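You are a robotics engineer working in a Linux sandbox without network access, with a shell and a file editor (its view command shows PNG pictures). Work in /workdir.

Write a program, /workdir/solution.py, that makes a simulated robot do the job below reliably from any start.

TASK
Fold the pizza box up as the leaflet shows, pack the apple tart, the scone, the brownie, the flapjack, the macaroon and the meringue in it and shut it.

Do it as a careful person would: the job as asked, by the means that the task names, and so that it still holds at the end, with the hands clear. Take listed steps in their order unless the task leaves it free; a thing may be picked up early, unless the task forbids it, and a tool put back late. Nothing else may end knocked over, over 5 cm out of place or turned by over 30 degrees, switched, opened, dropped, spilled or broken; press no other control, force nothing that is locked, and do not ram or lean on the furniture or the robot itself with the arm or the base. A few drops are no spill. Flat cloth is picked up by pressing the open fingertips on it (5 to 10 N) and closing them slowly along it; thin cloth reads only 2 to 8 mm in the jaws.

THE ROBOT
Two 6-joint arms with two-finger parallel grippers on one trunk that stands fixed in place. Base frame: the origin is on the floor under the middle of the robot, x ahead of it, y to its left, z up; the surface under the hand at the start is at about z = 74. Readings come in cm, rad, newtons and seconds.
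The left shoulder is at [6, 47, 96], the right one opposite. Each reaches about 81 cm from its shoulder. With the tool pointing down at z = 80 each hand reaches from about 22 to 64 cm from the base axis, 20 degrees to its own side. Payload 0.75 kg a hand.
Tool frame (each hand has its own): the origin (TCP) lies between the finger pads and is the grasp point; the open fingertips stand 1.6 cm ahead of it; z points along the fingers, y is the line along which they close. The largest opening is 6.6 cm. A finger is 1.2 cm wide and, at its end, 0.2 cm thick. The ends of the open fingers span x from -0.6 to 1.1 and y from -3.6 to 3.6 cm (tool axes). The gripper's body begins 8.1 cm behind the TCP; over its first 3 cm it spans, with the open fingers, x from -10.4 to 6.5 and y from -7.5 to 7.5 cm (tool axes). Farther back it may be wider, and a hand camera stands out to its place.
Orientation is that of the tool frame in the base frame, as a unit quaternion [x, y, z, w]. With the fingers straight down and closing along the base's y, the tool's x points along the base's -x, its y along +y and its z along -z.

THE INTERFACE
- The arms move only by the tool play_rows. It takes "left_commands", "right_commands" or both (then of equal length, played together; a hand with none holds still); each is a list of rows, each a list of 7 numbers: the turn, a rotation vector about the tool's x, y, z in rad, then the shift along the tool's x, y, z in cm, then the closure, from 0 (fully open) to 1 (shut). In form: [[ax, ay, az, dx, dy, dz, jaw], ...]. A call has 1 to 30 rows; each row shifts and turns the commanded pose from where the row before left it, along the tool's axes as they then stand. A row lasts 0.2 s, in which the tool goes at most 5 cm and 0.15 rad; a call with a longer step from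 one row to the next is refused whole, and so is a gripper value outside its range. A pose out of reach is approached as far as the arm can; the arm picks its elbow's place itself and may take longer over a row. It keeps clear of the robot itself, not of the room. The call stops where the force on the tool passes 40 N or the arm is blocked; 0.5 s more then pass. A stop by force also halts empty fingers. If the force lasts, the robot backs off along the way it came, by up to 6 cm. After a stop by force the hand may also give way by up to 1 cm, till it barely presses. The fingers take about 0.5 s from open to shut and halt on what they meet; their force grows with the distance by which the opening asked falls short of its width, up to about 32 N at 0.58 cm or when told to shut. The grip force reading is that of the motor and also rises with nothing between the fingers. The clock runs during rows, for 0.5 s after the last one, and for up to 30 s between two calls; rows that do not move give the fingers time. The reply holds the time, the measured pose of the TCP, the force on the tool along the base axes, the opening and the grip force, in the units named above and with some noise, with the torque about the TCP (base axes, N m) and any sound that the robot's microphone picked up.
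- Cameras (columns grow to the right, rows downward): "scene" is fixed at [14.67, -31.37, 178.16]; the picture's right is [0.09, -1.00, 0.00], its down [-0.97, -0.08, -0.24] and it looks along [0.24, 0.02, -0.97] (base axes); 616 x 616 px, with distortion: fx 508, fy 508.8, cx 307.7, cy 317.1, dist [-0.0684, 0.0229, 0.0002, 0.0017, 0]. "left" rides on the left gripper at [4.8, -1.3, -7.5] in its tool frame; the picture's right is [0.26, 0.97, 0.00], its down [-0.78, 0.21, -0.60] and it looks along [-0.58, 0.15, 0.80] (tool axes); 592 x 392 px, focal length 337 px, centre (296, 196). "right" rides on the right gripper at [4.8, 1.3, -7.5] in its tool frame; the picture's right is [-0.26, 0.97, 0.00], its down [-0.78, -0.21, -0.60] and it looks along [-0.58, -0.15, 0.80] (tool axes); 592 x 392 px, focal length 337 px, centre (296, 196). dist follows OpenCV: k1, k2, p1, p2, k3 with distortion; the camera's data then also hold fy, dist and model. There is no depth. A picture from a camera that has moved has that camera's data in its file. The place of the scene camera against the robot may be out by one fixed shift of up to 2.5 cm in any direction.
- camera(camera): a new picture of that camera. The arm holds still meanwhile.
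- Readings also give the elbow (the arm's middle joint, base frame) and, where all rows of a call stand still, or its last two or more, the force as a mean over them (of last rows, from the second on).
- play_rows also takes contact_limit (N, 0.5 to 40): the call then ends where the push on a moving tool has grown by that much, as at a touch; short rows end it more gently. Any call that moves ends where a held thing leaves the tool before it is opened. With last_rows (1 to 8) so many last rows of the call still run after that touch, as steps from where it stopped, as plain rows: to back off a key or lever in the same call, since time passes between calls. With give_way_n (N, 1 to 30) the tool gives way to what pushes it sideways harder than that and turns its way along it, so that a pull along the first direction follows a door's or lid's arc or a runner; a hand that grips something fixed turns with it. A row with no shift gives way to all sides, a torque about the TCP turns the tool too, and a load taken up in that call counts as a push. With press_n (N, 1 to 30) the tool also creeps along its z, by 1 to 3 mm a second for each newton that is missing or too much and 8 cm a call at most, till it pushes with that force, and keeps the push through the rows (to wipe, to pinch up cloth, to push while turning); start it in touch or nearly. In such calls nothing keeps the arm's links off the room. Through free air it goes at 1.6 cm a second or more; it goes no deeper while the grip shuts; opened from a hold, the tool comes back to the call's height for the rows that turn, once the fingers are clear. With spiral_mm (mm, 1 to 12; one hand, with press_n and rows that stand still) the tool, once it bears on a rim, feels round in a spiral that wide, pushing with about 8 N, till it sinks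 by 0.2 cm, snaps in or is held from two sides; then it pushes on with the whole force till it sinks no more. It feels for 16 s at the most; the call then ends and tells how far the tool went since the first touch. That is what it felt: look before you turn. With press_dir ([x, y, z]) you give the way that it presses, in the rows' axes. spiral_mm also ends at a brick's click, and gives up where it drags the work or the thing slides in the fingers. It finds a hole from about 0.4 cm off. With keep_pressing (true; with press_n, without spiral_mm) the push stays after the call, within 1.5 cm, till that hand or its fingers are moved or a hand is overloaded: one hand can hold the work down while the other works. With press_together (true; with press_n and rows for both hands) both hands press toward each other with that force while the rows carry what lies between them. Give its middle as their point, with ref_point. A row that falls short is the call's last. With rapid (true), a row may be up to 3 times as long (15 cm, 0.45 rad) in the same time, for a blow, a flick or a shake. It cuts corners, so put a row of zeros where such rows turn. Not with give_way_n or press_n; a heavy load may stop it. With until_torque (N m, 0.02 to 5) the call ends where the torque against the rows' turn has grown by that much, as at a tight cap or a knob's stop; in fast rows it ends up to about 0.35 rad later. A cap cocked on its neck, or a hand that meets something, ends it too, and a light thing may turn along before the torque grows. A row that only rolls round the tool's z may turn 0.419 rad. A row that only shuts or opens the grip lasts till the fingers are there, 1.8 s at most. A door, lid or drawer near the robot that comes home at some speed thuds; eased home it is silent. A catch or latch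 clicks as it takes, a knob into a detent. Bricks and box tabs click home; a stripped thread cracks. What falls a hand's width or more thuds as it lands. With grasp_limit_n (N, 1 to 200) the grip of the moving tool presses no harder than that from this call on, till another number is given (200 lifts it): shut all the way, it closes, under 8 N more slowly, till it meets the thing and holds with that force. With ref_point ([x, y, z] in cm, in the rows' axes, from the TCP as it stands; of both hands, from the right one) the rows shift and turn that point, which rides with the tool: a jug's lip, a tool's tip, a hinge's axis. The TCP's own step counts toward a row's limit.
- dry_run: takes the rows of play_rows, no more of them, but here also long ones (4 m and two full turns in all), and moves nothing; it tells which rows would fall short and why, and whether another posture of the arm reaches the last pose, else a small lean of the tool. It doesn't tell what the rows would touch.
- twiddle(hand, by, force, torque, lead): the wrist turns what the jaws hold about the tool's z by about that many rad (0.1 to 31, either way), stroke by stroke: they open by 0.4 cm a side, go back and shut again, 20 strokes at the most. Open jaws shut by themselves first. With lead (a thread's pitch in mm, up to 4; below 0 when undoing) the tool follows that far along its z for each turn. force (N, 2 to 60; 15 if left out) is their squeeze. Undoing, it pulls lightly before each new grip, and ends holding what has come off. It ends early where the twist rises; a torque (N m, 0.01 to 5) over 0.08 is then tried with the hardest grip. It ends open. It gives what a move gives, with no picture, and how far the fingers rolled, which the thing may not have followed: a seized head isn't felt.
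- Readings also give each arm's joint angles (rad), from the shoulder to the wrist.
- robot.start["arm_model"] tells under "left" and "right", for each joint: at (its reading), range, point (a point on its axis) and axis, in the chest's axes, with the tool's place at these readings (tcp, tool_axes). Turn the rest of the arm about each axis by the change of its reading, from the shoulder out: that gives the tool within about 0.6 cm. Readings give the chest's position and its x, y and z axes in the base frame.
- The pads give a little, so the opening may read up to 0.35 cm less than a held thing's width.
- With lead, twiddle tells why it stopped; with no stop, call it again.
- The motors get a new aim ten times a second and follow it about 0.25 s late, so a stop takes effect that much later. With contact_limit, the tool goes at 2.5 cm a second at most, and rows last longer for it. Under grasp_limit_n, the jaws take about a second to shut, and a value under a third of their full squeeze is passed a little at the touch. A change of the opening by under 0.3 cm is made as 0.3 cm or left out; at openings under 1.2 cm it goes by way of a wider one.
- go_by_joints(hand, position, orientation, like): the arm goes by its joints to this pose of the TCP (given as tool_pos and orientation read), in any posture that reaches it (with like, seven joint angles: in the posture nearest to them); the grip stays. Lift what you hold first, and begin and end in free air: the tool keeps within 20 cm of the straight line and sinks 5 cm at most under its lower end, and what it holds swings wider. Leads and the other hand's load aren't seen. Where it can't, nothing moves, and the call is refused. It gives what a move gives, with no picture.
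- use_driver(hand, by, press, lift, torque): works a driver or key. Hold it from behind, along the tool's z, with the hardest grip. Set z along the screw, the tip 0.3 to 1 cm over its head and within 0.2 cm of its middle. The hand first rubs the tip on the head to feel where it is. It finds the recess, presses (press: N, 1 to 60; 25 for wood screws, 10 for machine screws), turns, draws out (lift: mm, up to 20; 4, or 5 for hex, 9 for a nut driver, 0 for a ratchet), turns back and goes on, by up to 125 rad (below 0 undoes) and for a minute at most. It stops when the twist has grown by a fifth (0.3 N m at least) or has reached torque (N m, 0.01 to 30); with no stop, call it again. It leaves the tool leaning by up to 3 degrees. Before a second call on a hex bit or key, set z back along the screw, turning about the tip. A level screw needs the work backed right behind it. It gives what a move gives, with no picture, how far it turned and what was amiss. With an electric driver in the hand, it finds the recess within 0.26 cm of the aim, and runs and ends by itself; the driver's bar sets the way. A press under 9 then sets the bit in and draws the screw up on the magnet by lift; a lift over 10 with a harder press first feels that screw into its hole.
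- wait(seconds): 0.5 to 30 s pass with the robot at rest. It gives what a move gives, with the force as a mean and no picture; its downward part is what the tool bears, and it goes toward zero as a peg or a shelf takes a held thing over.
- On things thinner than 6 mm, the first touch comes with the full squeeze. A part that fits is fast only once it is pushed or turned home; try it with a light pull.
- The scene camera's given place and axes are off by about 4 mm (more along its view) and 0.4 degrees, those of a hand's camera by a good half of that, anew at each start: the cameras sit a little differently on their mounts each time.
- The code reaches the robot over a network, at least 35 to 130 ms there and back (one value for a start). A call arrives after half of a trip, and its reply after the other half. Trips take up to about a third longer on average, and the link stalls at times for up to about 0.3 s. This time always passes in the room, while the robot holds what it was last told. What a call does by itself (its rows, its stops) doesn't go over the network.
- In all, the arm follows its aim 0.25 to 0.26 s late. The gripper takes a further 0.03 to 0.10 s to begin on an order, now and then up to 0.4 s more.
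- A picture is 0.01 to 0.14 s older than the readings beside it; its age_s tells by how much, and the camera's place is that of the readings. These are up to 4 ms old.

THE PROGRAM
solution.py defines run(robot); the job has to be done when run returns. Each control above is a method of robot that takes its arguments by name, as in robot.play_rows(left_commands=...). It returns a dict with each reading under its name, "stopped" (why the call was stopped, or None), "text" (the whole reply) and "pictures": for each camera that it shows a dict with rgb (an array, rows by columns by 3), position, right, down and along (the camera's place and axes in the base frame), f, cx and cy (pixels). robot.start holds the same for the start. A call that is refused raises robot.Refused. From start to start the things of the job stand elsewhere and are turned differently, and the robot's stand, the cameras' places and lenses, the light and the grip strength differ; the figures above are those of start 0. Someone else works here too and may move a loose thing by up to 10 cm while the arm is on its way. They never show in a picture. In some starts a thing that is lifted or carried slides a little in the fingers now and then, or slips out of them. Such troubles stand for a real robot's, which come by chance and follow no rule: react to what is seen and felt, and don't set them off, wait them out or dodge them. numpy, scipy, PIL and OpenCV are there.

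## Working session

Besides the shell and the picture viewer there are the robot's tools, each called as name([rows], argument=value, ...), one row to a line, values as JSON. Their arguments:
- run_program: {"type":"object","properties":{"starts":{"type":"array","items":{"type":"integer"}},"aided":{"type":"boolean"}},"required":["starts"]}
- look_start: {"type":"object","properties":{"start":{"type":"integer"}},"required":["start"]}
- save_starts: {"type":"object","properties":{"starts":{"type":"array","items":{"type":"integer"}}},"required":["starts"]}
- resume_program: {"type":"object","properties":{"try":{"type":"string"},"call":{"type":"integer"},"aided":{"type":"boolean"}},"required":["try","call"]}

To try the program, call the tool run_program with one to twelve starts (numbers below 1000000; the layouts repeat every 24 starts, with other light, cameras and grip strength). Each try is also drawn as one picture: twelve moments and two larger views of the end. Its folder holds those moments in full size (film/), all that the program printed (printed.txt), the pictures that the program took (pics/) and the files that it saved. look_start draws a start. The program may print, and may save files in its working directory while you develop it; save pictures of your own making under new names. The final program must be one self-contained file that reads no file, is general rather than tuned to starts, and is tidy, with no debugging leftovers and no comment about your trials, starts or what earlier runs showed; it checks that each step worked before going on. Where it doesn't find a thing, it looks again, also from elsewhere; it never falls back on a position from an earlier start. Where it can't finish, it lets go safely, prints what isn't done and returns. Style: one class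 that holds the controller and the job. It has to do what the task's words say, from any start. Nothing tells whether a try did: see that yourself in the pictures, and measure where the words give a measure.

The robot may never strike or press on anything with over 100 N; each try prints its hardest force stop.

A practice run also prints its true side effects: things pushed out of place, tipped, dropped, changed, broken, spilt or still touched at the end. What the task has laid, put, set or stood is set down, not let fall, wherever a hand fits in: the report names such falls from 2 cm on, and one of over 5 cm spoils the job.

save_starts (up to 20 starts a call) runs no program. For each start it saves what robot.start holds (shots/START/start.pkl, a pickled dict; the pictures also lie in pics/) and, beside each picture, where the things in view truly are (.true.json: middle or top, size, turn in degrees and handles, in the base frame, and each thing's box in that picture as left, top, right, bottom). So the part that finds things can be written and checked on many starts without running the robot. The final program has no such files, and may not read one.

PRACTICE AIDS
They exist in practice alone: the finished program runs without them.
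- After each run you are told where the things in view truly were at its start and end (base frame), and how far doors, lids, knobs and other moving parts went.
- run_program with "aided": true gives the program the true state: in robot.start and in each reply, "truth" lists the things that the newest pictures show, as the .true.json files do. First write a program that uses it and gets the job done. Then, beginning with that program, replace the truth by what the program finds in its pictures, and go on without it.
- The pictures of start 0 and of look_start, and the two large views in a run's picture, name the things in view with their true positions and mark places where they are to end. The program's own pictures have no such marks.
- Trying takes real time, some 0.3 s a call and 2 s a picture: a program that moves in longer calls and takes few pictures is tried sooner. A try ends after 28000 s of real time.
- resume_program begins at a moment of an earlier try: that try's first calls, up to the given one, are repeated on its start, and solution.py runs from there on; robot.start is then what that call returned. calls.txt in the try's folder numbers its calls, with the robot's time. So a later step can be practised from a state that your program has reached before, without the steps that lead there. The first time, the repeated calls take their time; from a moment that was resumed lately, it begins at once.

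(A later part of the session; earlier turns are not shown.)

```bash
cd /workdir; cat src/b_ctrl.py src/c_see.py
```

```text
    # ---------------------------------------------------------------- the arms

    def start_arms(self):
        self.reading = self.robot.start
        self.closure = dict.fromkeys(HANDS, 0.0)
        self.errors = {hand: np.zeros(len(ARM_DOUBT)) for hand in HANDS}
        self.drag = {hand: np.zeros(6) for hand in HANDS}       # which way each joint last moved
        self.goal, self.command, self.was, self.mount = {}, {}, {}, {}
        for hand in HANDS:
            place, axes = self.read_pose(hand)
            self.mount[hand] = pinhole(self.reading["pictures"][hand]).seen_from(axes, place)
            self.was[hand] = self.joints(hand)
            self.rebase(hand)

    def read_pose(self, hand):
        return (np.array(self.reading[hand + "_tool_pos"], float),
                Rotation.from_quat(self.reading[hand + "_orientation"]).as_matrix())

    def joints(self, hand="right"):
        listed = np.delete(np.array(self.reading[hand + "_joint angles"], float), 2)
        exact = inverse_kinematics(*self.read_pose(hand), hand, listed)
        return listed if exact is None or np.abs(exact - listed).max() > 0.03 else exact

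    def pose(self, hand="right"):
        return true_pose(self.joints(hand), hand, self.errors[hand])

    def fingertip(self, finger, hand="right"):
        place, axes = self.pose(hand)
        return place + axes @ vec(0, finger * self.opening(hand) / 2, TIP)

    def opening(self, hand="right"):
        return self.reading[hand + "_opening"]

    def force(self, hand="right"):
        return np.array(self.reading.get(hand + "_mean force", self.reading[hand + "_wrist_force"]), float)

    def posture(self, place, axes, hand="right", near=None):
        """The joint readings at which the tool truly has this pose, or None."""
        errors = self.errors[hand]
        tilt = spin(vec(*errors[9:11], 0))
        q = inverse_kinematics(shoulder(hand) + (place - shoulder(hand) - errors[6:9]) @ tilt, tilt.T @ axes, hand,
                               None if near is None else near + errors[:6])
        return None if q is None else q - errors[:6]

    def solve(self, place, axes, hand, near=None):
        q = self.posture(place, axes, hand, near)
        if q is None:
            raise Unfinished("a place is out of the arm's reach")
        return q

    def strain(self, q, hand, push):
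        return joint_strain(q + self.errors[hand][:6], hand, push)

    def command_for(self, q, hand):
        """The pose to command so that the soft joints come to rest at q."""
        return forward_kinematics(q - gravity_sag(q) + JOINT_LAG * self.drag[hand], hand)

    def rebase(self, hand):
        """Takes a free hand's measured pose as the start of its next move."""
        q = self.joints(hand)
        told = inverse_kinematics(*self.command[hand], hand, q) if hand in self.command else None
        if told is not None:
            stood = np.abs(q - self.was[hand]) < 0.006
            self.drag[hand] = np.where(stood, np.clip((told + gravity_sag(q) - q) / JOINT_LAG, -1, 1), self.drag[hand])
        self.goal[hand] = (*self.pose(hand), np.zeros(3))
        self.command[hand] = self.command_for(q, hand)

    def feel(self, hand="right"):
        """Takes a pressing hand's measured pose and push as the start of its next move.

        Returns by how much the joints' command lies beyond what these two explain."""
        q, push = self.joints(hand), -self.force(hand)
        self.goal[hand] = (*self.pose(hand), push)
        told = inverse_kinematics(*self.command[hand], hand, q)
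        return np.zeros(6) if told is None else told - q - self.strain(q, hand, push)

    def move(self, *waypoints, hand="right", step=3.0, swing=6.5, loaded=False, bias=None, **options):
        """Goes through the waypoints by at most step cm and swing degrees a row; tells whether nothing stopped it.

        A loaded hand goes on from where it was told to be, a free one from where it is."""
        if not loaded:
            self.rebase(hand)
        (place, axes, push), sent, closure = self.goal[hand], self.command[hand], self.closure[hand]
        self.was[hand] = self.joints(hand)
        q = self.solve(place, axes, hand, self.was[hand])
        strained = q + self.strain(q, hand, push)
        rows, states = [], []
        for to_place, to_axes, opening, to_push in waypoints:
            to_closure = closure if opening is None else float(np.clip(1 - opening / OPEN, 0, 1))
            twist = rotvec(axes.T @ to_axes)
            count = math.ceil(max(np.linalg.norm(to_place - place) / step, math.degrees(np.linalg.norm(twist)) / swing,
                                  np.linalg.norm(to_push - push) / 8, 0.5) - 1e-6)
            for part in np.arange(1, count + 1) / count:
                goal = place + (to_place - place) * part, axes @ spin(twist * part), push + (to_push - push) * part
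                q, before = self.solve(*goal[:2], hand, q), strained
                strained = q + self.strain(q, hand, goal[2])
                self.drag[hand] = np.clip(self.drag[hand] + (strained - before) / 0.003, -1, 1)
                command = self.command_for(strained, hand) if bias is None else forward_kinematics(strained + bias, hand)
                jaw = closure + (to_closure - closure) * part
                roll, way = rotvec(sent[1].T @ command[1]), command[0] - sent[0]
                pieces = math.ceil(max(np.linalg.norm(roll) / 0.148, np.linalg.norm(way) / 4.9, 1))
                for _ in range(pieces):
                    rows.append([float(v) for v in (*(roll / pieces), *(sent[1].T @ way / pieces), jaw)])
                    sent = sent[0] + way / pieces, sent[1] @ spin(roll / pieces)
                    states.append((goal, sent, jaw, self.drag[hand]))
            place, axes, push, closure = to_place, to_axes, to_push, to_closure
        for first in range(0, len(rows), 30):
            batch = rows[first:first + 30]
            self.reading = self.robot.play_rows(**{hand + "_commands": batch}, **options)
            self.goal[hand], self.command[hand], self.closure[hand], self.drag[hand] = states[first + len(batch) - 1]
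            self.clicks += self.reading["text"].count("click")
            if self.reading["stopped"] or "out of reach" in self.reading["text"]:
                self.goal[hand], self.command[hand] = (*self.pose(hand), np.zeros(3)), self.read_pose(hand)
                self.drag[hand] = np.clip(gravity_sag(self.joints(hand)) / JOINT_LAG, -1, 1)
                if self.closure[hand] < 1:
                    self.closure[hand] = float(np.clip(1 - self.opening(hand) / OPEN, 0, 1))
                return False
        return True

    def settle(self, place, axes, hand="right", opening=None, within=0.15, **options):
        """Goes to a pose in free air and corrects what the joints fall short by."""
        for _ in range(3):
            self.move(aim(place, axes, opening), hand=hand, **options)
            if (np.linalg.norm(self.fingertip(0, hand) - place - TIP * axes[:, 2]) < within
                    and np.linalg.norm(rotvec(self.pose(hand)[1].T @ axes)) < 0.015):
                return

    def shift(self, by, hand="right", opening=None, **options):
        place, axes = self.goal[hand][:2] if options.get("loaded") else self.pose(hand)
        return self.move(aim(place + by, axes, opening), hand=hand, **options)

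    def grip(self, opening, hand="right", **options):
        place, axes, push = self.goal[hand]
        return self.move(aim(place, axes, opening, push), hand=hand, loaded=True, **options)

    def pause(self, seconds):
        self.reading = self.robot.wait(seconds=seconds)

    def travel(self, place, axes, hand="right", opening=None, floor=9.5):
        """Goes to a pose through the air, by the joints, with the TCP at least floor cm over the table."""
        now, now_axes = self.pose(hand)
        start, end = (vec(*p[:2], max(p[2], TABLE + floor)) for p in (now, place))
        first, last = self.solve(start, now_axes, hand, self.joints(hand)), self.solve(end, axes, hand)
        way = [aim(start, now_axes)] if start[2] > now[2] + 0.1 else []
        count = math.ceil(max(np.abs(last - first).max() / 0.11, np.linalg.norm(end - start) / 3.5, 1))
        for part in np.arange(1, count + 1) / count:
            on_way, way_axes = true_pose(first + (last - first) * part, hand, self.errors[hand])
            on_way[2] = max(on_way[2], TABLE + floor)
            way.append(aim(on_way, way_axes, opening))
        return self.move(*way, aim(place, axes, opening), hand=hand, step=4.0, swing=7.5)

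    def park(self, hand):
        """Takes a hand out of the other one's way and out of the scene camera's view of the work."""
        if np.linalg.norm(self.pose(hand)[0] - PARKED[hand][0]) > 3:
            self.travel(*PARKED[hand], hand, floor=max(16, self.headroom()))

    # ---------------------------------------------------------------- seeing the box

    def at(self, x, y, z=0.0):
        return self.centre + turn(UP, self.yaw) @ vec(x, y, z)

    def on_box(self, point):
        return (point - self.centre) @ turn(UP, self.yaw)

    def camera_pose(self, q, hand, errors):
        (place, axes), mount = true_pose(q, hand, errors), self.mount[hand]
        return {"place": place + axes @ (mount.place + errors[11:14]), "axes": axes @ spin(errors[14:]) @ mount.axes}

    def view(self, camera):
        view = pinhole(self.robot.camera(camera=camera)["pictures"][camera])
        if camera == "scene":
            return view._replace(**self.scene_pose)
        return view._replace(**self.camera_pose(self.joints(camera), camera, self.errors[camera]))

    def view_of(self, focus, axes, hand, height):
        """A picture of a point, taken with the hand's axes as given and the fingertips this high; None if out of reach."""
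        sight = axes @ unit(vec(-0.4, -0.1 * mirror(hand), 0.9))
        camera = axes @ self.mount[hand].place
        place = focus - camera - sight * (TABLE + height + TIP + camera[2] - focus[2]) / -sight[2]
        q = self.posture(place, axes, hand)
        if joint_margin(q) < 0.12 or q[2] < 0.35 or q[4] < 0.2 or place[0] < 26:
            return None
        self.travel(place, axes, hand, opening=OPEN, floor=min(height, self.headroom()))
        self.pause(0.5)
        return self.view(hand)

    def headroom(self):
        """The height over the table at which the TCP passes over the box."""
        frames = panel_frames(self.angles)
        return max(9.5, self.folded(frames, np.arange(len(RIM_PANEL)), RIM_PLACE)[:, 2].max() + 4)

    def card_distance(self, view, frames, pixels):
        """How far from the camera the rays through these pixels meet the folded card."""
        rays, nearest = view.rays(pixels), np.full(len(pixels), np.inf)
        for name, (axes, shift) in frames.items():
            start, way, (corners, _, normals) = (view.place - shift) @ axes, rays @ axes, EDGES[name]
            for face in (0, CARD):
                distance = (face - start[2]) / np.where(np.abs(way[:, 2]) < 1e-6, 1e-6, way[:, 2])
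                inside = ((start + way * distance[:, None]) @ normals.T <= np.sum(corners * normals, axis=1)).all(axis=1)
                nearest = np.where(inside & (distance > 0), np.minimum(nearest, distance), nearest)
        return nearest

    def folded(self, frames, which, points, shifted=True):
        axes, shifts = (np.array(part)[RIM_PANEL[which]] for part in zip(*frames.values()))
        return np.einsum("nij,nj->ni", axes, points) + shifts * shifted

    def outline(self, view, angles):
        """The rim points that show as edges: their numbers, flat places, pixels and normals, and which have the table behind them."""
        frames, every = panel_frames(angles), np.arange(len(RIM_PANEL))
        places = self.folded(frames, every, RIM_PLACE)
        pixels = view.pixels(places)
        along, outward, face = (view.pixels(places + self.folded(frames, every, way, False)) - pixels for way in
                                (0.1 * np.cross(RIM_NORMAL, UP), 0.1 * RIM_NORMAL, np.tile(CARD * UP, (len(every), 1))))
        normals = along[:, ::-1] * (1, -1) / (np.linalg.norm(along, axis=1, keepdims=True) + 1e-9)
        normals *= np.where(np.sum(normals * outward, axis=1, keepdims=True) < 0, -1, 1)
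        upper = np.sum(normals * face, axis=1, keepdims=True) > 0
        pixels, distance = pixels + upper * face, np.linalg.norm(places - view.place, axis=1)
        size = vec(*view.colours.shape[1::-1])
        which = np.flatnonzero((np.abs(pixels - size / 2) < size / 2 - 4).all(axis=1))
        step = normals[which] * view.f / distance[which, None]
        before, behind, beyond = (self.card_distance(view, frames, pixels[which] + step * cm) - distance[which]
                                  for cm in (-0.06, 0.1, 0.45))
        shown = (before > -1) & (behind > 1.2) & (beyond > 1.2)
        which = which[shown]
        return (which, RIM_PLACE[which] + upper[which] * CARD * UP, pixels[which], normals[which],
                np.isinf(behind[shown]) & np.isinf(beyond[shown]))

    def edge_layers(self, view):
        """How yellow and how bright each pixel is; what the black fingers hide is left out."""
        red, green, blue = np.moveaxis(view.colours, -1, 0)
        layers = np.dstack([1.7 * green - blue - 0.7 * red, (red + green) / 2])
        dark = ((red < np.percentile(red, 85) - 1.05) & (layers[..., 0] < np.percentile(layers[..., 0], 85))).astype(np.uint8)
        fingers = cv2.dilate(cv2.morphologyEx(dark, cv2.MORPH_OPEN, np.ones((9, 9), np.uint8)), np.ones((9, 9), np.uint8))
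        layers[fingers > 0] = math.nan
        return layers

    def edge_strength(self, layers, pixels, normals, on_table, reach):
        """How much of an edge there is at each whole pixel from -reach to reach along the normals."""
        steps = np.arange(-reach - 2, reach + 3)[None, :, None]
        profile = np.mean([sample(layers, (pixels + side * normals[:, ::-1] * (1, -1))[:, None] + steps * normals[:, None])
                           for side in (-2, 0, 2)], axis=0)
        drop = (profile[:, :-4] + profile[:, 1:-3] - profile[:, 3:-1] - profile[:, 4:]) / 2
        return np.where(on_table[:, None], drop[..., 0] / 0.15, np.abs(drop[..., 1]) / 0.3)

    def fit_box(self, view, pivot, pose, angles, free, doubt, reaches, unknown=()):
        """Moves the box and the free creases till the model's edges lie on those of the picture.

        pose is the box's (axes, origin); it tips about the pivot. doubt is how far off the pose (cm, degrees) and each
        free crease may be. Panels that hang on an unknown crease are left out."""
        layers, change = self.edge_layers(view), np.zeros(len(doubt))

        def changed(by):
            tip = spin(np.radians(vec(*by[3:5], 0)))
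            return ((tip @ turn(UP, by[5]) @ pose[0], pivot + tip @ (pose[1] + by[:3] - pivot)),
                    {**angles, **{name: angles[name] + more for name, more in zip(free, by[6:])}})

        def offsets(by):
            to_pose, to_angles = changed(by)
            moved = view.seen_from(*to_pose).pixels(self.folded(panel_frames(to_angles), which, places))
            return np.sum((moved - pixels) * normals, axis=1)

        for reach in reaches:
            now_pose, now_angles = changed(change)
            which, places, pixels, normals, on_table = self.outline(view.seen_from(*now_pose), now_angles)
            if len(which) < 20:
                return Fit(pose, angles, 0.0, *np.zeros((3, 0)))
            strength = self.edge_strength(layers, pixels, normals, on_table, reach)
            clear = np.isfinite(strength[:, reach]) & ~hanging_on(unknown)[RIM_PANEL[which]]
            strength = np.nan_to_num(strength)
            best = np.argmax(strength[:, 1:-1] * (1 - 0.4 * np.linspace(-1, 1, 2 * reach - 1) ** 2), axis=1) + 1
            before, peak, after = (strength[np.arange(len(best)), best + side] for side in (-1, 0, 1))
            found = best - reach + np.clip((after - before) / np.maximum(4 * peak - 2 * before - 2 * after, 1e-3), -1, 1)
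            weight = np.clip((peak - 0.25) / 0.35, 0, 1) * clear * np.where(on_table | (reach < 10), 1, 0.1)
            here = offsets(change)
            slopes = np.column_stack([(offsets(change + 0.01 * one) - here) / 0.01 for one in np.eye(len(doubt))])
            step = np.zeros(len(doubt))
            for scale in np.geomspace(reach, max(reach / 6, 0.8), 6):
                robust = weight / (1 + ((found - here - slopes @ step) / scale) ** 2) / (4 * scale ** 2 + 4)
                step = np.linalg.solve(slopes.T @ (slopes * robust[:, None]) + np.diag(doubt ** -2.0),
                                       slopes.T @ (robust * (found - here)) - change / doubt ** 2)
            change += step
        matched = clear & (peak > 0.35) & (np.abs(found - here - slopes @ step) < 1.6)
        self._debug = pixels, normals, on_table, clear, matched, found - here - slopes @ step, which
        pose, angles = changed(change)
        return Fit(pose, angles, np.sum(matched & on_table) / (np.sum(clear & on_table) + 12),
                   self.folded(panel_frames(angles), which, places)[matched],
                   (pixels + found[:, None] * normals)[matched], normals[matched])

    def agreement(self, view, layers, angles):
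        """How well the picture bears out the edges that the box would show with these crease angles."""
        _, _, pixels, normals, on_table = self.outline(view, angles)
        strength = self.edge_strength(layers, pixels, normals, on_table, 3) * (1 - np.linspace(-0.7, 0.7, 7) ** 2)
        return float(np.nansum(np.clip(strength.max(axis=1), 0, 0.8) - 0.3))

    def best_angles(self, view, layers, angles, free):
        """The agreement and the crease angles that fit the picture best, tried crease by crease."""
        for name, (least, most) in [*free.items()] * min(len(free), 2):
            tries = [{**angles, name: angle} for angle in np.arange(least, most + 1, 3.0)]
            angles = max(tries, key=lambda one: self.agreement(view, layers, one))
        return self.agreement(view, layers, angles), angles

    def read_box(self, view, focus, free, guesses):
        """The box's pose, and the angles of the free creases within their ranges, from a picture of a hand's camera."""
        layers, fits, doubt = self.edge_layers(view), [], vec(0.4, 0.4, 0.08, 0.15, 0.15, 1, *[5] * len(free))
        for off, rough in [(0 * X, True), *((0.4 * off, False) for off in NEAR), *((off, True) for off in NEAR[1:])]:
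            pose = self.fit_box(view, focus, (turn(UP, self.yaw), self.centre + off), self.angles, [],
                                doubt[:6] * (vec(4, 4, 1, 1, 1, 4) if rough else 1), (40, 24, 12, 6, 4)[2 - 2 * rough:], free).pose
            _, angles = max((self.best_angles(view.seen_from(*pose), layers, {**self.angles, **guess}, free) for guess in guesses),
                            key=lambda found: found[0])
            fit = self.fit_box(view, focus, pose, angles, list(free), doubt, (6, 4, 4))
            if all(least - 7 < fit.angles[name] < most + 7 for name, (least, most) in free.items()):
                fits.append(fit)
                if fit.quality > 0.72:
                    break
        return max(fits, key=lambda fit: fit.quality, default=fit._replace(quality=0.0))

    def look(self, x, y, facing, free=(), guesses=({},), hand="right", height=17):
        """Measures the box anew, looking at its point (x, y) along the heading facing (in its own frame) or from elsewhere."""
        missed = 0
        for lean, more, higher in itertools.product((0, 15, 30), (0, 180, 45, -45, 90, -90), (0, 6)):
            focus, ahead = self.at(x, y), turn(UP, self.yaw + facing + more) @ X
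            axes = turn(np.cross(unit(focus - shoulder(hand)), UP), lean) @ turn(UP, heading(ahead)) @ DOWN
            view = self.view_of(focus - 4 * ahead, axes, hand, height + higher)
            if view is None:
                continue
            fit = self.read_box(view, focus, dict(free), guesses)
            if self.accept(view, fit, focus, free):
                return self.adopt(fit)
            missed += 1
            if missed > 7:
                break
            if missed % 3 == 1 and self.closure["left"] < 1:
                self.find_box(self.yaw + np.arange(-45, 46, 3))
        raise Unfinished("the box could not be made out")

    def accept(self, view, fit, focus, free):
        return fit.quality > 0.55

    def search_box(self, view, yaws):
        """Finds the box anywhere on the table in a picture of the scene camera."""
        cell, half = 0.5, 84
        ground = np.stack([*np.meshgrid(np.arange(20, 80, cell), np.arange(-80, 30, cell), indexing="ij")], axis=-1)
        wide = np.pad(ground, ((half, half), (half, half), (0, 0)), "reflect", reflect_type="odd")
        yellow = sample(self.edge_layers(view)[..., 0], view.pixels(np.dstack([wide, np.full(wide.shape[:2], TABLE)])))
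        card = np.nan_to_num(np.clip((yellow - np.nanpercentile(yellow[half:-half, half:-half], 30)) / 0.2, 0, 1), nan=0.3)
        seen = view.seen_from(turn(UP, self.yaw), self.centre)
        _, _, pixels, normals, on_table = self.outline(seen, self.angles)
        rays = [seen.rays((pixels + side * normals * seen.f / np.linalg.norm(seen.place))[on_table]) for side in (-0.8, 0.8)]
        inside, outside = (seen.place - way * seen.place[2] / way[:, 2:] for way in rays)
        found = []
        for yaw in yaws:
            pattern = np.zeros((2 * half + 1, 2 * half + 1), np.float32)
            for points, sign in ((inside, 1), (outside, -1)):
                cells = np.clip(np.round((points @ turn(UP, yaw).T)[:, :2] / cell).astype(int), -half, half) + half
                np.add.at(pattern, tuple(cells.T), sign)
            scores = cv2.matchTemplate(card, pattern, cv2.TM_CCORR)
            found.append((scores.max(), yaw, *ground[np.unravel_index(scores.argmax(), scores.shape)]))
        _, yaw, x, y = max(found)
        centre = vec(x, y, TABLE)
        return self.fit_box(view, centre, (turn(UP, yaw), centre), self.angles, [], vec(1, 1, 1, 0.05, 0.05, 3), (8, 5, 4))

    def adopt(self, fit):
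        self.centre, self.yaw, self.angles = vec(*fit.pose[1][:2], TABLE), heading(fit.pose[0][:, 0]), fit.angles

    def find_box(self, yaws):
        """Looks for the box with the scene camera, with the arms out of its way; returns the picture and the fit."""
        for hand in HANDS:
            self.park(hand)
        for _ in range(3):
            view = self.view("scene")
            fit = self.search_box(view, yaws)
            if fit.quality > 0.4:
                self.adopt(fit)
                return view, fit
        raise Unfinished("the box was not found")

    def sight_box(self, view, hand, count):
        """The box's edges in the picture of an arm that has been measured by only so many others."""
        doubt = vec(1.5, 1.5, 0.7, 4, 4, 5) / min(1 + count, 3)
        return max((self.fit_box(view, self.fingertip(0, hand), (turn(UP, self.yaw), self.centre + off), self.angles, [], doubt,
                                 (40, 24, 12, 6, 4, 4)) for off in ([0 * X] if count else NEAR)), key=lambda fit: fit.quality)

    def calibrate(self, hand, wanted, foci, sight):
        """Learns how far an arm and its camera are from their readings, from pictures of known things at these foci."""
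        sightings, missed = [], 0

        def misfit(unknown):
            errors, (x, y, yaw) = unknown[:-3] * ARM_DOUBT, unknown[-3:]
            pose = turn(UP, self.yaw + yaw), self.centre + vec(x, y, 0)
            gaps = [np.sum((self.mount[hand]._replace(**self.camera_pose(q, hand, errors)).seen_from(*pose).pixels(fit.points)
                            - fit.pixels) * fit.normals, axis=1) for q, fit in sightings]
            return np.concatenate([*(np.arcsinh(gap) / 2 for gap in gaps), unknown[:-3], unknown[-3:] / (2 if hand == "right" else 0.01)])

        for number in range(600):
            focus = self.at(*foci[number % len(foci)])
            roll = heading(focus - shoulder(hand)) + wrap(137.5 * number, 250)
            lean = turn(turn(UP, 97 * number) @ X, (0, 25, 12)[number % 3])
            view = self.view_of(focus, lean @ turn(UP, roll) @ DOWN, hand, (24, 15, 20, 13)[number % 4] if sightings else 26)
            if view is None:
                continue
            fit = sight(view, hand, len(sightings))
            self.tell(f"calibrate {number} quality {fit.quality:.2f} n {len(fit.points)}", hand)
            if fit.quality < 0.55:
                missed += 1
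                if missed > 10:
                    break
                if missed % 3 == 0 and hand == "right":
                    self.find_box(np.arange(0, 360, 3))
                    sightings = []
                continue
            sightings.append((self.joints(hand), fit))
            unknown = np.concatenate([self.errors[hand] / ARM_DOUBT, np.zeros(3)])
            unknown = optimize.least_squares(misfit, unknown).x
            self.errors[hand] = unknown[:-3] * ARM_DOUBT
            self.centre, self.yaw = self.centre + vec(*unknown[-3:-1], 0), self.yaw + unknown[-1]
            if len(sightings) == wanted:
                return
        if len(sightings) < 3:
            raise Unfinished(f"the {hand} hand's camera made out too little")

    def take_bearings(self):
        """Finds the flat blank and measures the right arm and the scene camera against it."""
        self.find_box(np.arange(0, 360, 3))
        self.calibrate("right", 8, ((0, 12), (0, -14), (8, 14), (-8, -12), (8, -12), (-8, 14), (0, 30)), self.sight_box)
        centre, yaw = self.centre, self.yaw
        view, fit = self.find_box(yaw + np.arange(-45, 46, 3))
        if np.linalg.norm(self.centre - centre) < 4.5 and abs(wrap(self.yaw - yaw)) < 3:
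            seen = view.seen_from(*fit.pose)
            self.scene_pose = {"place": centre + turn(UP, yaw) @ seen.place, "axes": turn(UP, yaw) @ seen.axes}
            self.centre, self.yaw = centre, yaw
```

```bash
cd /workdir; cat src/d_fold.py
```

```text
    # ---------------------------------------------------------------- moves that fold card

    def crease(self, name):
        """A point of a panel's crease on the table, the way out along the flat panel, and the panel's width."""
        (x, y), out, width = PANELS[name].crease, PANELS[name].out, PANELS[name].width
        self.origin = vec(x, y, 0)
        return self.at(x, y), turn(UP, self.yaw + out) @ X, width

    def stance(self, hinge, out, least, most):
        """The hand's axes across a crease that keep the joints off their limits while it rolls from least to most.

        Also tells which finger is the outer one, how far the tip's corner hangs down and how far the roll can go."""
        axis, best = np.cross(out, UP), None
        for lean, outer in itertools.product((0, 8, -8, 16, -16, 24, -24), (1, -1)):
            axes = turn(out, lean) @ np.column_stack([np.cross(UP, outer * out), outer * out, -UP])
            q, worst, reached = None, 0.25, least
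            for roll in np.linspace(least, most, 16):
                rolled = turn(axis, roll) @ axes
                q = self.posture(hinge + 2 * rolled[:, 1] * outer - 0.5 * rolled[:, 2], rolled, near=q)
                if joint_margin(q) < 0.1:
                    break
                worst, reached = min(worst, joint_margin(q), abs(q[4]) - 0.08), roll
            score = reached / 50 + worst - abs(lean) * 1e-3
            if best is None or score > best[0]:
                best = score, axes, outer, max(0.6 * axes[2, 0], -1.1 * axes[2, 0]), reached
        return best[1:]

    def finger_aim(self, tip, axes, finger, opening, push=0.0, closing=None):
        """The waypoint that puts one fingertip (or with 0 their middle) at tip."""
        return aim(tip - axes @ vec(0, finger * opening / 2, TIP), axes, opening if closing is None else closing, push)

    def persist(self, *waypoints, hand="right", **options):
        """A loaded move that goes on where it is cut short only because the card has shifted in the jaws."""
        for _ in range(4):
            if self.move(*waypoints, hand=hand, loaded=True, **options):
                return True
            if "left the tool" not in (self.reading["stopped"] or ""):
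                break
            place, axes = self.pose(hand)
            gaps = [np.linalg.norm(w[0] - place) + 5 * np.linalg.norm(rotvec(axes.T @ w[1])) for w in waypoints]
            waypoints = waypoints[int(np.argmin(gaps)):]
        return False

    def pivot(self, out, finger, push, roll=0.0, opening=None, closing=None, slide=0.0, gain=0.7, rate=2.5, **options):
        """Rolls the hand and changes its opening about a fingertip that presses with the given push.

        With closing the jaws are told to close without the hand making up for it."""
        bias, now, tip = self.feel(), self.opening(), self.fingertip(finger)
        _, axes, felt = self.goal["right"]
        to = now if opening is None else opening
        count, way = math.ceil(max(abs(roll) / rate, abs(to - now) / 0.4, 1)), []
        for part in np.arange(1, count + 1) / count:
            goal = self.finger_aim(tip + out * slide * part, turn(np.cross(out, UP), roll * part) @ axes, finger,
                                   now + (to - now) * part, felt + (push - felt) * gain * min(1, 2 * part))
            way.append(aim(*goal[:2], closing if opening is None else goal[2], goal[3]))
        return self.move(*way, way[-1], way[-1], loaded=True, bias=bias, swing=8, **options)

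    def overloaded(self):
        return "force" in (self.reading["stopped"] or "")

    def bearing(self, out):
        """Where the table's push on the fingertips acts: from -0.5 at the inner tip to 0.5 at the outer one."""
        force, moment = self.force(), np.array(self.reading["right_moment"])
        return (100 * moment @ np.cross(out, UP) - TIP * force @ out) / max(force[2], 5.0) / self.opening()

    def held_angle(self, hinge, out, width, outer):
        """The angle at which the outer finger holds a panel: by its edge or, once it leans past the finger, by its face."""
        tip, across = self.fingertip(outer) - hinge - UP * CARD / 2, outer * self.pose()[1][:, 1]
        if tip @ across < 0:
            return math.degrees(math.atan2(tip[2], tip @ out)) - 1.5
        return math.degrees(math.atan2(across[2], across @ out) + math.acos(min((tip @ across + 0.33) / width, 1)))

    def prise(self, name, angle, to=100, width=None):
        """Raises a flat or low panel: one fingertip pins the card behind the crease, the other lifts the panel's edge."""
        hinge, out, own_width = self.crease(name)
        axes, outer, heel, most = self.stance(hinge, out, -8, 48)
        width = width or own_width
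        reach = width * cosd(angle)
        wide, axes = min(OPEN, reach + 1.9), turn(np.cross(out, UP), -7) @ axes

        def grasp(rolled):
            stage = 2 * angle + 1.25 * rolled
            down, squeeze = np.interp(stage, (16, 40, 70), (28, 21, 16)), np.interp(stage, (14, 24, 36, 56), (19, 15, 10, 6))
            return -down * UP - min(0.42 * down, 0.65 * squeeze * cosd(rolled)) * out, float(squeeze)

        tip = hinge + out * (reach + min(0.8, (OPEN - reach) / 2))
        above = self.finger_aim(tip + UP * (heel + 0.8), axes, outer, wide)
        self.travel(above[0] + UP * (1 + width * sind(angle)), axes, opening=wide, floor=self.headroom())
        self.settle(*above[:2])
        self.shift(-0.7 * UP, step=0.5)
        (push, pinch), rolled = grasp(0), -2
        self.pivot(out, outer, -8 * UP, gain=1)
        light = push * (0.35, 0.35, 0.85)
        self.pivot(out, outer, light, gain=0.85, roll=1.5)
        for _ in range(14):
            self.tell(f'level {math.degrees(math.asin(outer*self.pose()[1][2,1])):.1f} b {self.bearing(out):.2f}')
            level = self.bearing(out) < 0.25 and self.force()[2] > 8
            if level or self.overloaded() or abs((self.fingertip(outer) - tip) @ out) > 1.5:
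                break
            self.pivot(out, outer, light, roll=0.7 + angle / 50)
        for force, limit in ((light, 7), (push, pinch)):
            if level and not self.overloaded():
                self.pivot(out, -outer, force, closing=min(reach - 0.3, self.opening() - 0.8), grasp_limit_n=limit)
        self.tell(f'pinch b {self.bearing(out):.2f}')
        hinge = hinge + out * ((self.fingertip(outer) - hinge) @ out - reach + 0.12)
        while level and rolled < most - 1 and not self.overloaded() and (self.reading["right_gripper_force"] > 2.5 or angle > 15):
            missing = to - self.held_angle(hinge, out, width, outer)
            if missing < 2.5:
                break
            roll = min(np.interp(rolled + angle, (0, 8, 25), (1.5, 3, 6)), most - rolled, max(missing / 1.5, 2))
            rolled += roll
            push, pinch = grasp(rolled)
            self.pivot(out, -outer, push, roll=roll, closing=self.opening() - np.clip(0.07 * missing, 0.35, 0.8), grasp_limit_n=pinch)
            self.tell(f'rolled {rolled:.0f} held {self.held_angle(hinge, out, width, outer):.0f}')
        self.pivot(out, -outer, -8 * UP, closing=min(OPEN, self.opening() + 0.8))
        self.pivot(out, -outer, -8 * UP, roll=min(0, 6 - rolled), opening=OPEN, rate=7, grasp_limit_n=200)
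        self.shift(0.4 * out + UP * (2.5 + width * sind(angle + 20)), step=1.5)
        self.tell('off')

    def pin(self, hinge, out, inset, stance, over):
        """Comes down astride a crease and presses the inner fingertip on the card that far behind it."""
        axes, outer, heel, _ = stance
        tip = hinge - inset * out + UP * (CARD + heel)
        above = self.finger_aim(tip + UP * (over + 0.8), axes, -outer, OPEN)
        self.travel(above[0] + UP, axes, opening=OPEN, floor=self.headroom())
        self.settle(*above[:2])
        self.move(self.finger_aim(tip + 0.4 * UP, axes, -outer, OPEN), self.finger_aim(tip, axes, -outer, OPEN, 5), step=0.8)
        self.pivot(out, -outer, -18 * UP - 3 * out, gain=0.9)

    def fold_over(self, name, angle, to, lean=45, width=None, rise=0.0):
        """Folds a half-raised panel by closing the jaws on it, with one fingertip pinning the card behind its crease.

        rise is how high over that crease the panel's own begins."""
        hinge, out, own_width = self.crease(name)
        stance = _, outer, _, lean = self.stance(hinge, out, -3, lean)
        width = width or own_width
        inset = min(OPEN - 0.75 - max(width * cosd(angle), 0) - rise / 2, width + 0.3 - 1.5 * rise)

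        def gap(fold, roll):
            if fold < 90 + roll:
                return width * cosd(fold - roll) + CARD / 2 * sind(fold - roll) + (rise - CARD / 2) * sind(roll) + inset * cosd(roll)
            return (inset * sind(fold) + CARD / 2 * (1 + cosd(fold)) - rise * cosd(fold)) / sind(fold - roll)

        def farthest(fold):
            return min(fold, lean + math.degrees(math.acos(max((0.3 - inset * cosd(lean)) / width, -1))))

        roomy = inset > 0.7 * width
        to = farthest(to if roomy else min(to, 130))
        self.pin(hinge, out, inset, stance, rise + width * sind(angle))
        self.tell(f'down inset {inset:.1f} to {to:.0f} lean {lean:.0f}')
        push, upright = -22 * UP - 2 * out, min(to, 90 + lean)
        for third in (1, 2, 3):
            self.pivot(out, -outer, push, roll=lean / 3, rate=5, grasp_limit_n=20,
                       opening=min(OPEN, gap(angle + (upright - angle) * third / 3, lean * third / 3)))
        if to > upright:
            self.pivot(out, -outer, push, opening=gap(to, lean))
        for _ in range(2 * roomy):
            inset, held = (hinge - self.fingertip(-outer)) @ out, self.held_angle(hinge + rise * UP, out, width, outer)
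            self.tell(f'fold {to:.0f} held {held:.0f}')
            if gap(held, lean) - gap(farthest(to), lean) > 0.12 and not self.overloaded():
                self.pivot(out, -outer, push, opening=self.opening() + gap(farthest(to), lean) - gap(held, lean))
        self.pause(1.5)
        self.tell('folded')
        self.pivot(out, -outer, push / 2, roll=-lean / 2, opening=min(OPEN, inset + 2.2), rate=7, grasp_limit_n=200)
        self.pivot(out, -outer, push / 3, roll=-lean / 2, opening=OPEN, rate=7)
        self.shift(UP * (width + 1.5), step=1.5)
        self.tell('off')

    def take_side(self, name, along):
        """Grips a standing side by its faces; returns the pose of the hand."""
        hinge, out, width = self.crease(name)
        hinge, angle = hinge + turn(UP, self.yaw) @ Y * along, self.angles[name]
        axes = self.stance(hinge, out, angle - 90, 0)[0]
        rolled = turn(np.cross(out, UP), angle - 90)
        above, astride = (self.finger_aim(hinge + rolled @ UP * radius, rolled @ axes, 0, 2.4) for radius in (width + 1, width - 2.1))
        self.travel(*above[:2], opening=2.4, floor=self.headroom())
        self.move(astride, step=1.5)
        self.tell('astride')
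        self.grip(0, grasp_limit_n=200)
        self.tell('gripped')
        return astride[:2]

    def slide_box(self, name, x, y, yaw):
        """Slides the box to a place by one of its standing sides, turning it only once it is well on its way."""
        place, axes = self.take_side(name, along=1.0 if self.packed else 4.0)
        change, goal, way = wrap(yaw - self.yaw), vec(x, y, TABLE), []
        for shifted, turned in ((0.3, 0), (0.6, 0.15), (0.85, 0.45), (1, 0.75), (1, 1)):
            spun = turn(UP, change * turned)
            way.append(aim(self.centre + (goal - self.centre) * shifted + spun @ (place - self.centre), spun @ axes, 0))
        if self.opening() < 0.6:
            self.persist(*way, step=1.0, swing=2.5)
        self.tell('carried')
        now, now_axes = self.pose()
        spun = turn(UP, heading(now_axes[:, 1]) - heading(axes[:, 1]))
        self.centre = vec(*(now + spun @ (self.centre - place))[:2], TABLE)
        self.yaw += heading(spun[:, 0])
        self.move(*[aim(now, now_axes, 2.4)] * 2, aim(now + 5 * UP, now_axes), loaded=True, step=1.5)

    def swing_ear(self, name, to):
        """Takes an ear by its faces and swings it in about its upright crease, pressing the box down so that it stays."""
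        side, end = (1 if "right" in name else -1), (1 if "back" in name else -1)
        self.origin = vec(9.65 * side, 9.82 * end, 0)
        box, lean, angle = turn(UP, self.yaw), min(self.angles[PANELS[name].parent], 90), self.angles[name]
        up = box @ vec(side * cosd(lean), 0, sind(lean))
        hinge, along = self.at(*PANELS[name].crease, CARD / 2), box @ Y * end

        def holding(fold, opening, finger, height=2.9, force=0.0):
            reach = turn(up, fold * side * end) @ along
            axes = np.column_stack([finger * reach, np.cross(-up, finger * reach), -up])
            return self.finger_aim(hinge + reach * (4.2 - 0.25 * finger) + up * height, axes, 0, opening, force)

        def margin(finger):
            middle = self.posture(*holding((angle + to) / 2, 0, finger)[:2])
            return min(joint_margin(self.posture(*holding(fold, 0, finger)[:2], near=middle)) for fold in folds)

        folds, rest, height = np.linspace(angle, to, 24), 0.65 * (to - 14), 2.9
        finger = max((1, -1), key=margin)
        self.travel(*holding(angle, 3, finger, 6)[:2], opening=3, floor=self.headroom())
        self.move(holding(angle, 3, finger), step=1.5)
        self.tell('astride')
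        self.grip(0, grasp_limit_n=200)
        self.tell('gripped')
        for chunk in ([angle], *np.array_split(folds[1:], 5), [to] * 8, *np.array_split(np.linspace(to, rest, 11)[1:], 2)):
            self.persist(*(holding(fold, 0, finger, height, 9) for fold in chunk))
            height = float(np.clip(height + 0.025 * (self.force()[2] - 9), 2.3, 3.0))
            self.tell(f'ear {chunk[-1]:.0f} {height:.2f}')
        self.move(holding(rest, 2.5, finger, height, 5), *[holding(rest, 2.5, finger)] * 2, holding(rest, 2.5, finger, 6.5),
                  loaded=True, step=1.5)
        self.tell('off')

    def crease_wall_top(self, pinch):
        """Creases the narrow wall top: with the front wall pinned, the outer fingertip drags the standing inner wall up."""
        hinge, out, _ = self.crease("wall top")
        stance = _, outer, _, _ = self.stance(hinge, out, -8, 16)
        slope = self.angles["wall top"] + self.angles["inner wall"]
        inset = min(OPEN - 1.0 - PANELS["inner wall"].width * cosd(slope), 1.8)
        self.pin(hinge, out, inset, stance, 0.7 + PANELS["inner wall"].width * sind(slope))
        self.tell(f'down inset {inset:.1f}')
        self.pivot(out, -outer, -20 * UP - 4 * out, roll=-1, opening=inset + 2.4, grasp_limit_n=12)
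        self.pivot(out, -outer, -20 * UP - 4 * out, roll=-3, opening=inset + 1.0)
        push, first = -29 * (UP + 0.27 * out), None
        for squeeze, most in ((pinch, 13), (pinch + 2, 8)):
            self.pivot(out, -outer, push, gain=0.9)
            self.pivot(out, -outer, push, closing=self.opening() - 0.8, grasp_limit_n=15)
            first, rolled = first or self.opening(), 0
            self.tell('pinched')
            while rolled < most and first - self.opening() < 0.5 and not self.overloaded():
                rolled += 2.2
                self.pivot(out, -outer, push, roll=2.2, closing=self.opening() - 0.8, grasp_limit_n=squeeze)
                self.tell(f'lift {rolled:.0f}')
            if most < 13 or first - self.opening() > 0.5 or self.overloaded() or (hinge - self.fingertip(-outer)) @ out < inset - 0.7:
                break
            for _ in range(2):
                self.pivot(out, -outer, -22 * UP - 2 * out, roll=-rolled / 2, opening=inset + 1.5, grasp_limit_n=20)
            self.pivot(out, -outer, push, opening=inset + 1.0)
        self.pivot(out, -outer, -8 * UP, roll=4 - rolled, opening=4.5, grasp_limit_n=200)
        self.shift(7 * UP, step=1.5)
        self.tell('off')

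    def roll_in(self):
        """Drags the front wall upright by the foot of the inner wall, rolls that down over the ears and slides its tabs home.

        The box slides along under the hand: only the friction that the fingertip's push gives it holds the wall up."""
        hinge, out, _ = self.crease("front wall")
        axes, outer, heel, _ = self.stance(hinge - 3 * out, out, -27, 8)
        wall, clicks = self.angles["front wall"], self.clicks

        def leading(inward, height, opening=4.8, roll=27, push=0.0):
            return self.finger_aim(hinge - inward * out + UP * (height + heel), turn(np.cross(out, UP), -roll) @ axes, -outer, opening, push)

        inward, height = 2.75 - 5 * cosd(wall), 3.0 + 5 * sind(wall)
        above = leading(inward - 1.2, height + 1.8)
        self.travel(above[0] + UP, above[1], opening=4.8, floor=self.headroom())
        self.settle(*above[:2])
        self.move(leading(inward, height), step=0.5, grasp_limit_n=25)
        self.tell('on')
        for point in ROLL_IN:
            for _ in range(4):
                self.persist(leading(*point), step=0.4)
                self.tell(f'lever {point}')
                jammed = self.overloaded() or self.force()[2] > 6 + point[-1]
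                if not jammed:
                    break
                self.move(aim(self.pose()[0] + 0.35 * UP, self.pose()[1]), loaded=True)     # a dragged ear springs back
                self.tell('relieve')
            if jammed and self.fingertip(-outer)[2] > TABLE + heel + point[1] + 1.1:
                break
        else:
            for _ in range(3):
                self.grip(0, grasp_limit_n=25)
                self.tell('pinch')
                self.pivot(out, 0, -2 * UP, roll=-8, closing=0)         # lifts the tabs where they drag on the base
                self.tell('rocked')
                if self.opening() < 1.05:
                    break
                self.pivot(out, 0, -2 * UP, roll=8, closing=0, grasp_limit_n=4)
            for squeeze in (17, 13, 10, 8, 6):
                if self.clicks < clicks + 2 and self.fingertip(0)[2] > TABLE + heel + 0.8 and not self.overloaded():
                    self.pivot(out, 0, -31 * UP, closing=0, gain=0.9, grasp_limit_n=squeeze)
                    self.tell(f'slide {squeeze}')
        self.centre = self.centre - out * max((hinge - self.fingertip(outer)) @ out, 0)
        self.pivot(out, 0, -5 * UP, closing=OPEN, gain=1, grasp_limit_n=200)
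        self.tell('open')
        self.shift(6 * UP)
        self.tell('off')

    def seat_front(self):
        """Presses on the wall top with both fingertips till the tabs are home in their slots."""
        hinge, out, _ = self.crease("front wall")
        axes, _, heel, _ = self.stance(hinge, np.cross(UP, out), -3, 3)
        top = hinge - 0.4 * out + UP * (5.5 + heel) - 0.25 * axes[:, 0]
        above = self.finger_aim(top + UP, axes, 0, OPEN)
        self.travel(*above[:2], opening=OPEN, floor=self.headroom())
        self.settle(*above[:2])
        self.move(self.finger_aim(top, axes, 0, OPEN, 4), step=0.4)
        for force in (10, 18, 26, 31, 31):
            if not self.overloaded():
                self.pivot(out, 0, -force * UP, gain=0.9)
                self.tell(f'press {force}')
        self.pivot(out, 0, -3 * UP, gain=1)
        self.shift(4 * UP)
        self.tell('off')

    # ---------------------------------------------------------------- the steps of the leaflet

    def look_along(self, name, free, guesses=({},)):
        """Looks along a crease, with the hand turned as it works there."""
        hinge, out, _ = self.crease(name)
        facing = heading(-self.stance(hinge, out, -8, 48)[0][:, 0]) - self.yaw
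        self.look(*self.on_box(hinge + 2 * out)[:2], facing, free, guesses)

    def stand_up(self, name, least, fold, lean=45):
        """Creases a panel so far that it stays at an angle of least or more by itself."""
        self.look_along(name, {})
        for _ in range(9):
            angle = self.angles[name]
            if angle >= least:
                return
            if angle < 33:
                self.prise(name, max(angle, 0), to=min(fold, 105))
            else:
                self.fold_over(name, angle, fold, lean)
                fold, least = (fold + 3, least - 2) if angle > 0.8 * least else (fold, least)
            self.look_along(name, {name: (0, 72) if angle < 33 else (45, 108)})
        raise Unfinished(f"the {name} does not stay up")

    def move_box(self, side, x, y, yaw, within=2.0):
        """Slides the box to a place unless it is near it; tells whether it had to."""
        for attempt in range(4):
            if np.linalg.norm(self.centre[:2] - (x, y)) < within and abs(wrap(self.yaw - yaw)) < 2 + within:
                return attempt > 0
            self.slide_box(side, x, y, yaw)
            self.look_along(side, {side: (60, 105)})
        raise Unfinished("the box could not be slid into reach")

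    def fold_sides(self):
        first, second = SIDES if self.centre[0] > 43 else SIDES[::-1]
        self.stand_up(first, 90, 160)
        self.move_box(first, *WORK_PLACE)
        self.stand_up(second, 90, 160)

    def fold_ears(self, end, least, fold):
        for side in ("right", "left"):
            name = f"{side} {end} ear"
            x, y = PANELS[name].crease
            for attempt in range(5):
                self.move_box("right side", *WORK_PLACE, within=6)
                self.look(x, y, 180, {name: (45, 108) if attempt else (-54, 12), f"{side} side": (75, 99)})
                if self.angles[name] > least - 3 * attempt:
                    break
                self.swing_ear(name, fold + 3 * attempt)
            else:
                raise Unfinished(f"the {name} does not stay folded")

    def crease_front(self):
        """Creases the inner wall, the wall top and the front wall in turn."""
        self.look_along("front wall", {})
        for attempt in range(7):
            if self.angles["inner wall"] > 39 - attempt:
                break
            self.prise("inner wall", max(self.angles["inner wall"], 0), to=88)
            self.look_along("front wall", {"inner wall": (0, 57)})
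        else:
            raise Unfinished("the inner wall could not be raised")
        for attempt in range(9):
            wall, slope = self.angles["front wall"], self.angles["wall top"] + self.angles["inner wall"]
            if wall > 36:
                return
            if wall > 10 or (slope > 85 and attempt):
                self.prise("front wall", max(wall, 0), to=92, width=5.3)
                self.look_along("front wall", {"front wall": (0, 51), "inner wall": (-39, 60)})
                continue
            if slope > 64 and attempt:
                self.fold_over("wall top", slope, 146 + 6 * attempt, width=4.9, rise=WALL_TOP)
            else:
                self.crease_wall_top(min(18 + attempt, 22))
            self.angles["wall top"] = 48.0
            self.look_along("front wall", {"inner wall": (-39, 60)})
        raise Unfinished("the front wall could not be raised")

    def lock_front(self):
        """Rolls the front wall and the inner wall over the ears and seats the tabs."""
        clicks, rolled = self.clicks, dict.fromkeys(FRONT, 90.0)
        loose = {"front wall": (15, 96), "inner wall": (12, 120)}
        for _ in range(8):
            wall = self.angles["front wall"]
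            if wall > 80:
                self.seat_front()
            elif wall < 36:
                self.prise("front wall", wall, to=92, width=5.3)
            elif not self.move_box("right side", *WORK_PLACE, within=7):
                self.roll_in()
                self.angles.update(rolled)
                self.find_box(self.yaw + np.arange(-12, 13, 3))
            self.look_along("front wall", loose, (rolled, {"wall top": 48.0, "inner wall": 45.0}))
            if self.angles["front wall"] > 80 and self.clicks > clicks + 1 and wall > 80:
                self.angles.update(rolled, **{name: 90.0 for name in (*SIDES, "right front ear", "left front ear")})
                return
        raise Unfinished("the front wall is not locked")

    def fold_box(self):
        """Does the leaflet's steps up to those that shut the box."""
        self.fold_sides()
        self.fold_ears("front", 82, 156)
        self.crease_front()
        self.lock_front()
        self.fold_ears("back", 84, 158)
        for name, least, fold, lean in (("right wing", 90, 158, 45), ("left wing", 90, 158, 45), ("flap", 62, 124, 35)):
            self.move_box("right side", *WORK_PLACE, within=6)
            self.stand_up(name, least, fold, lean)
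```

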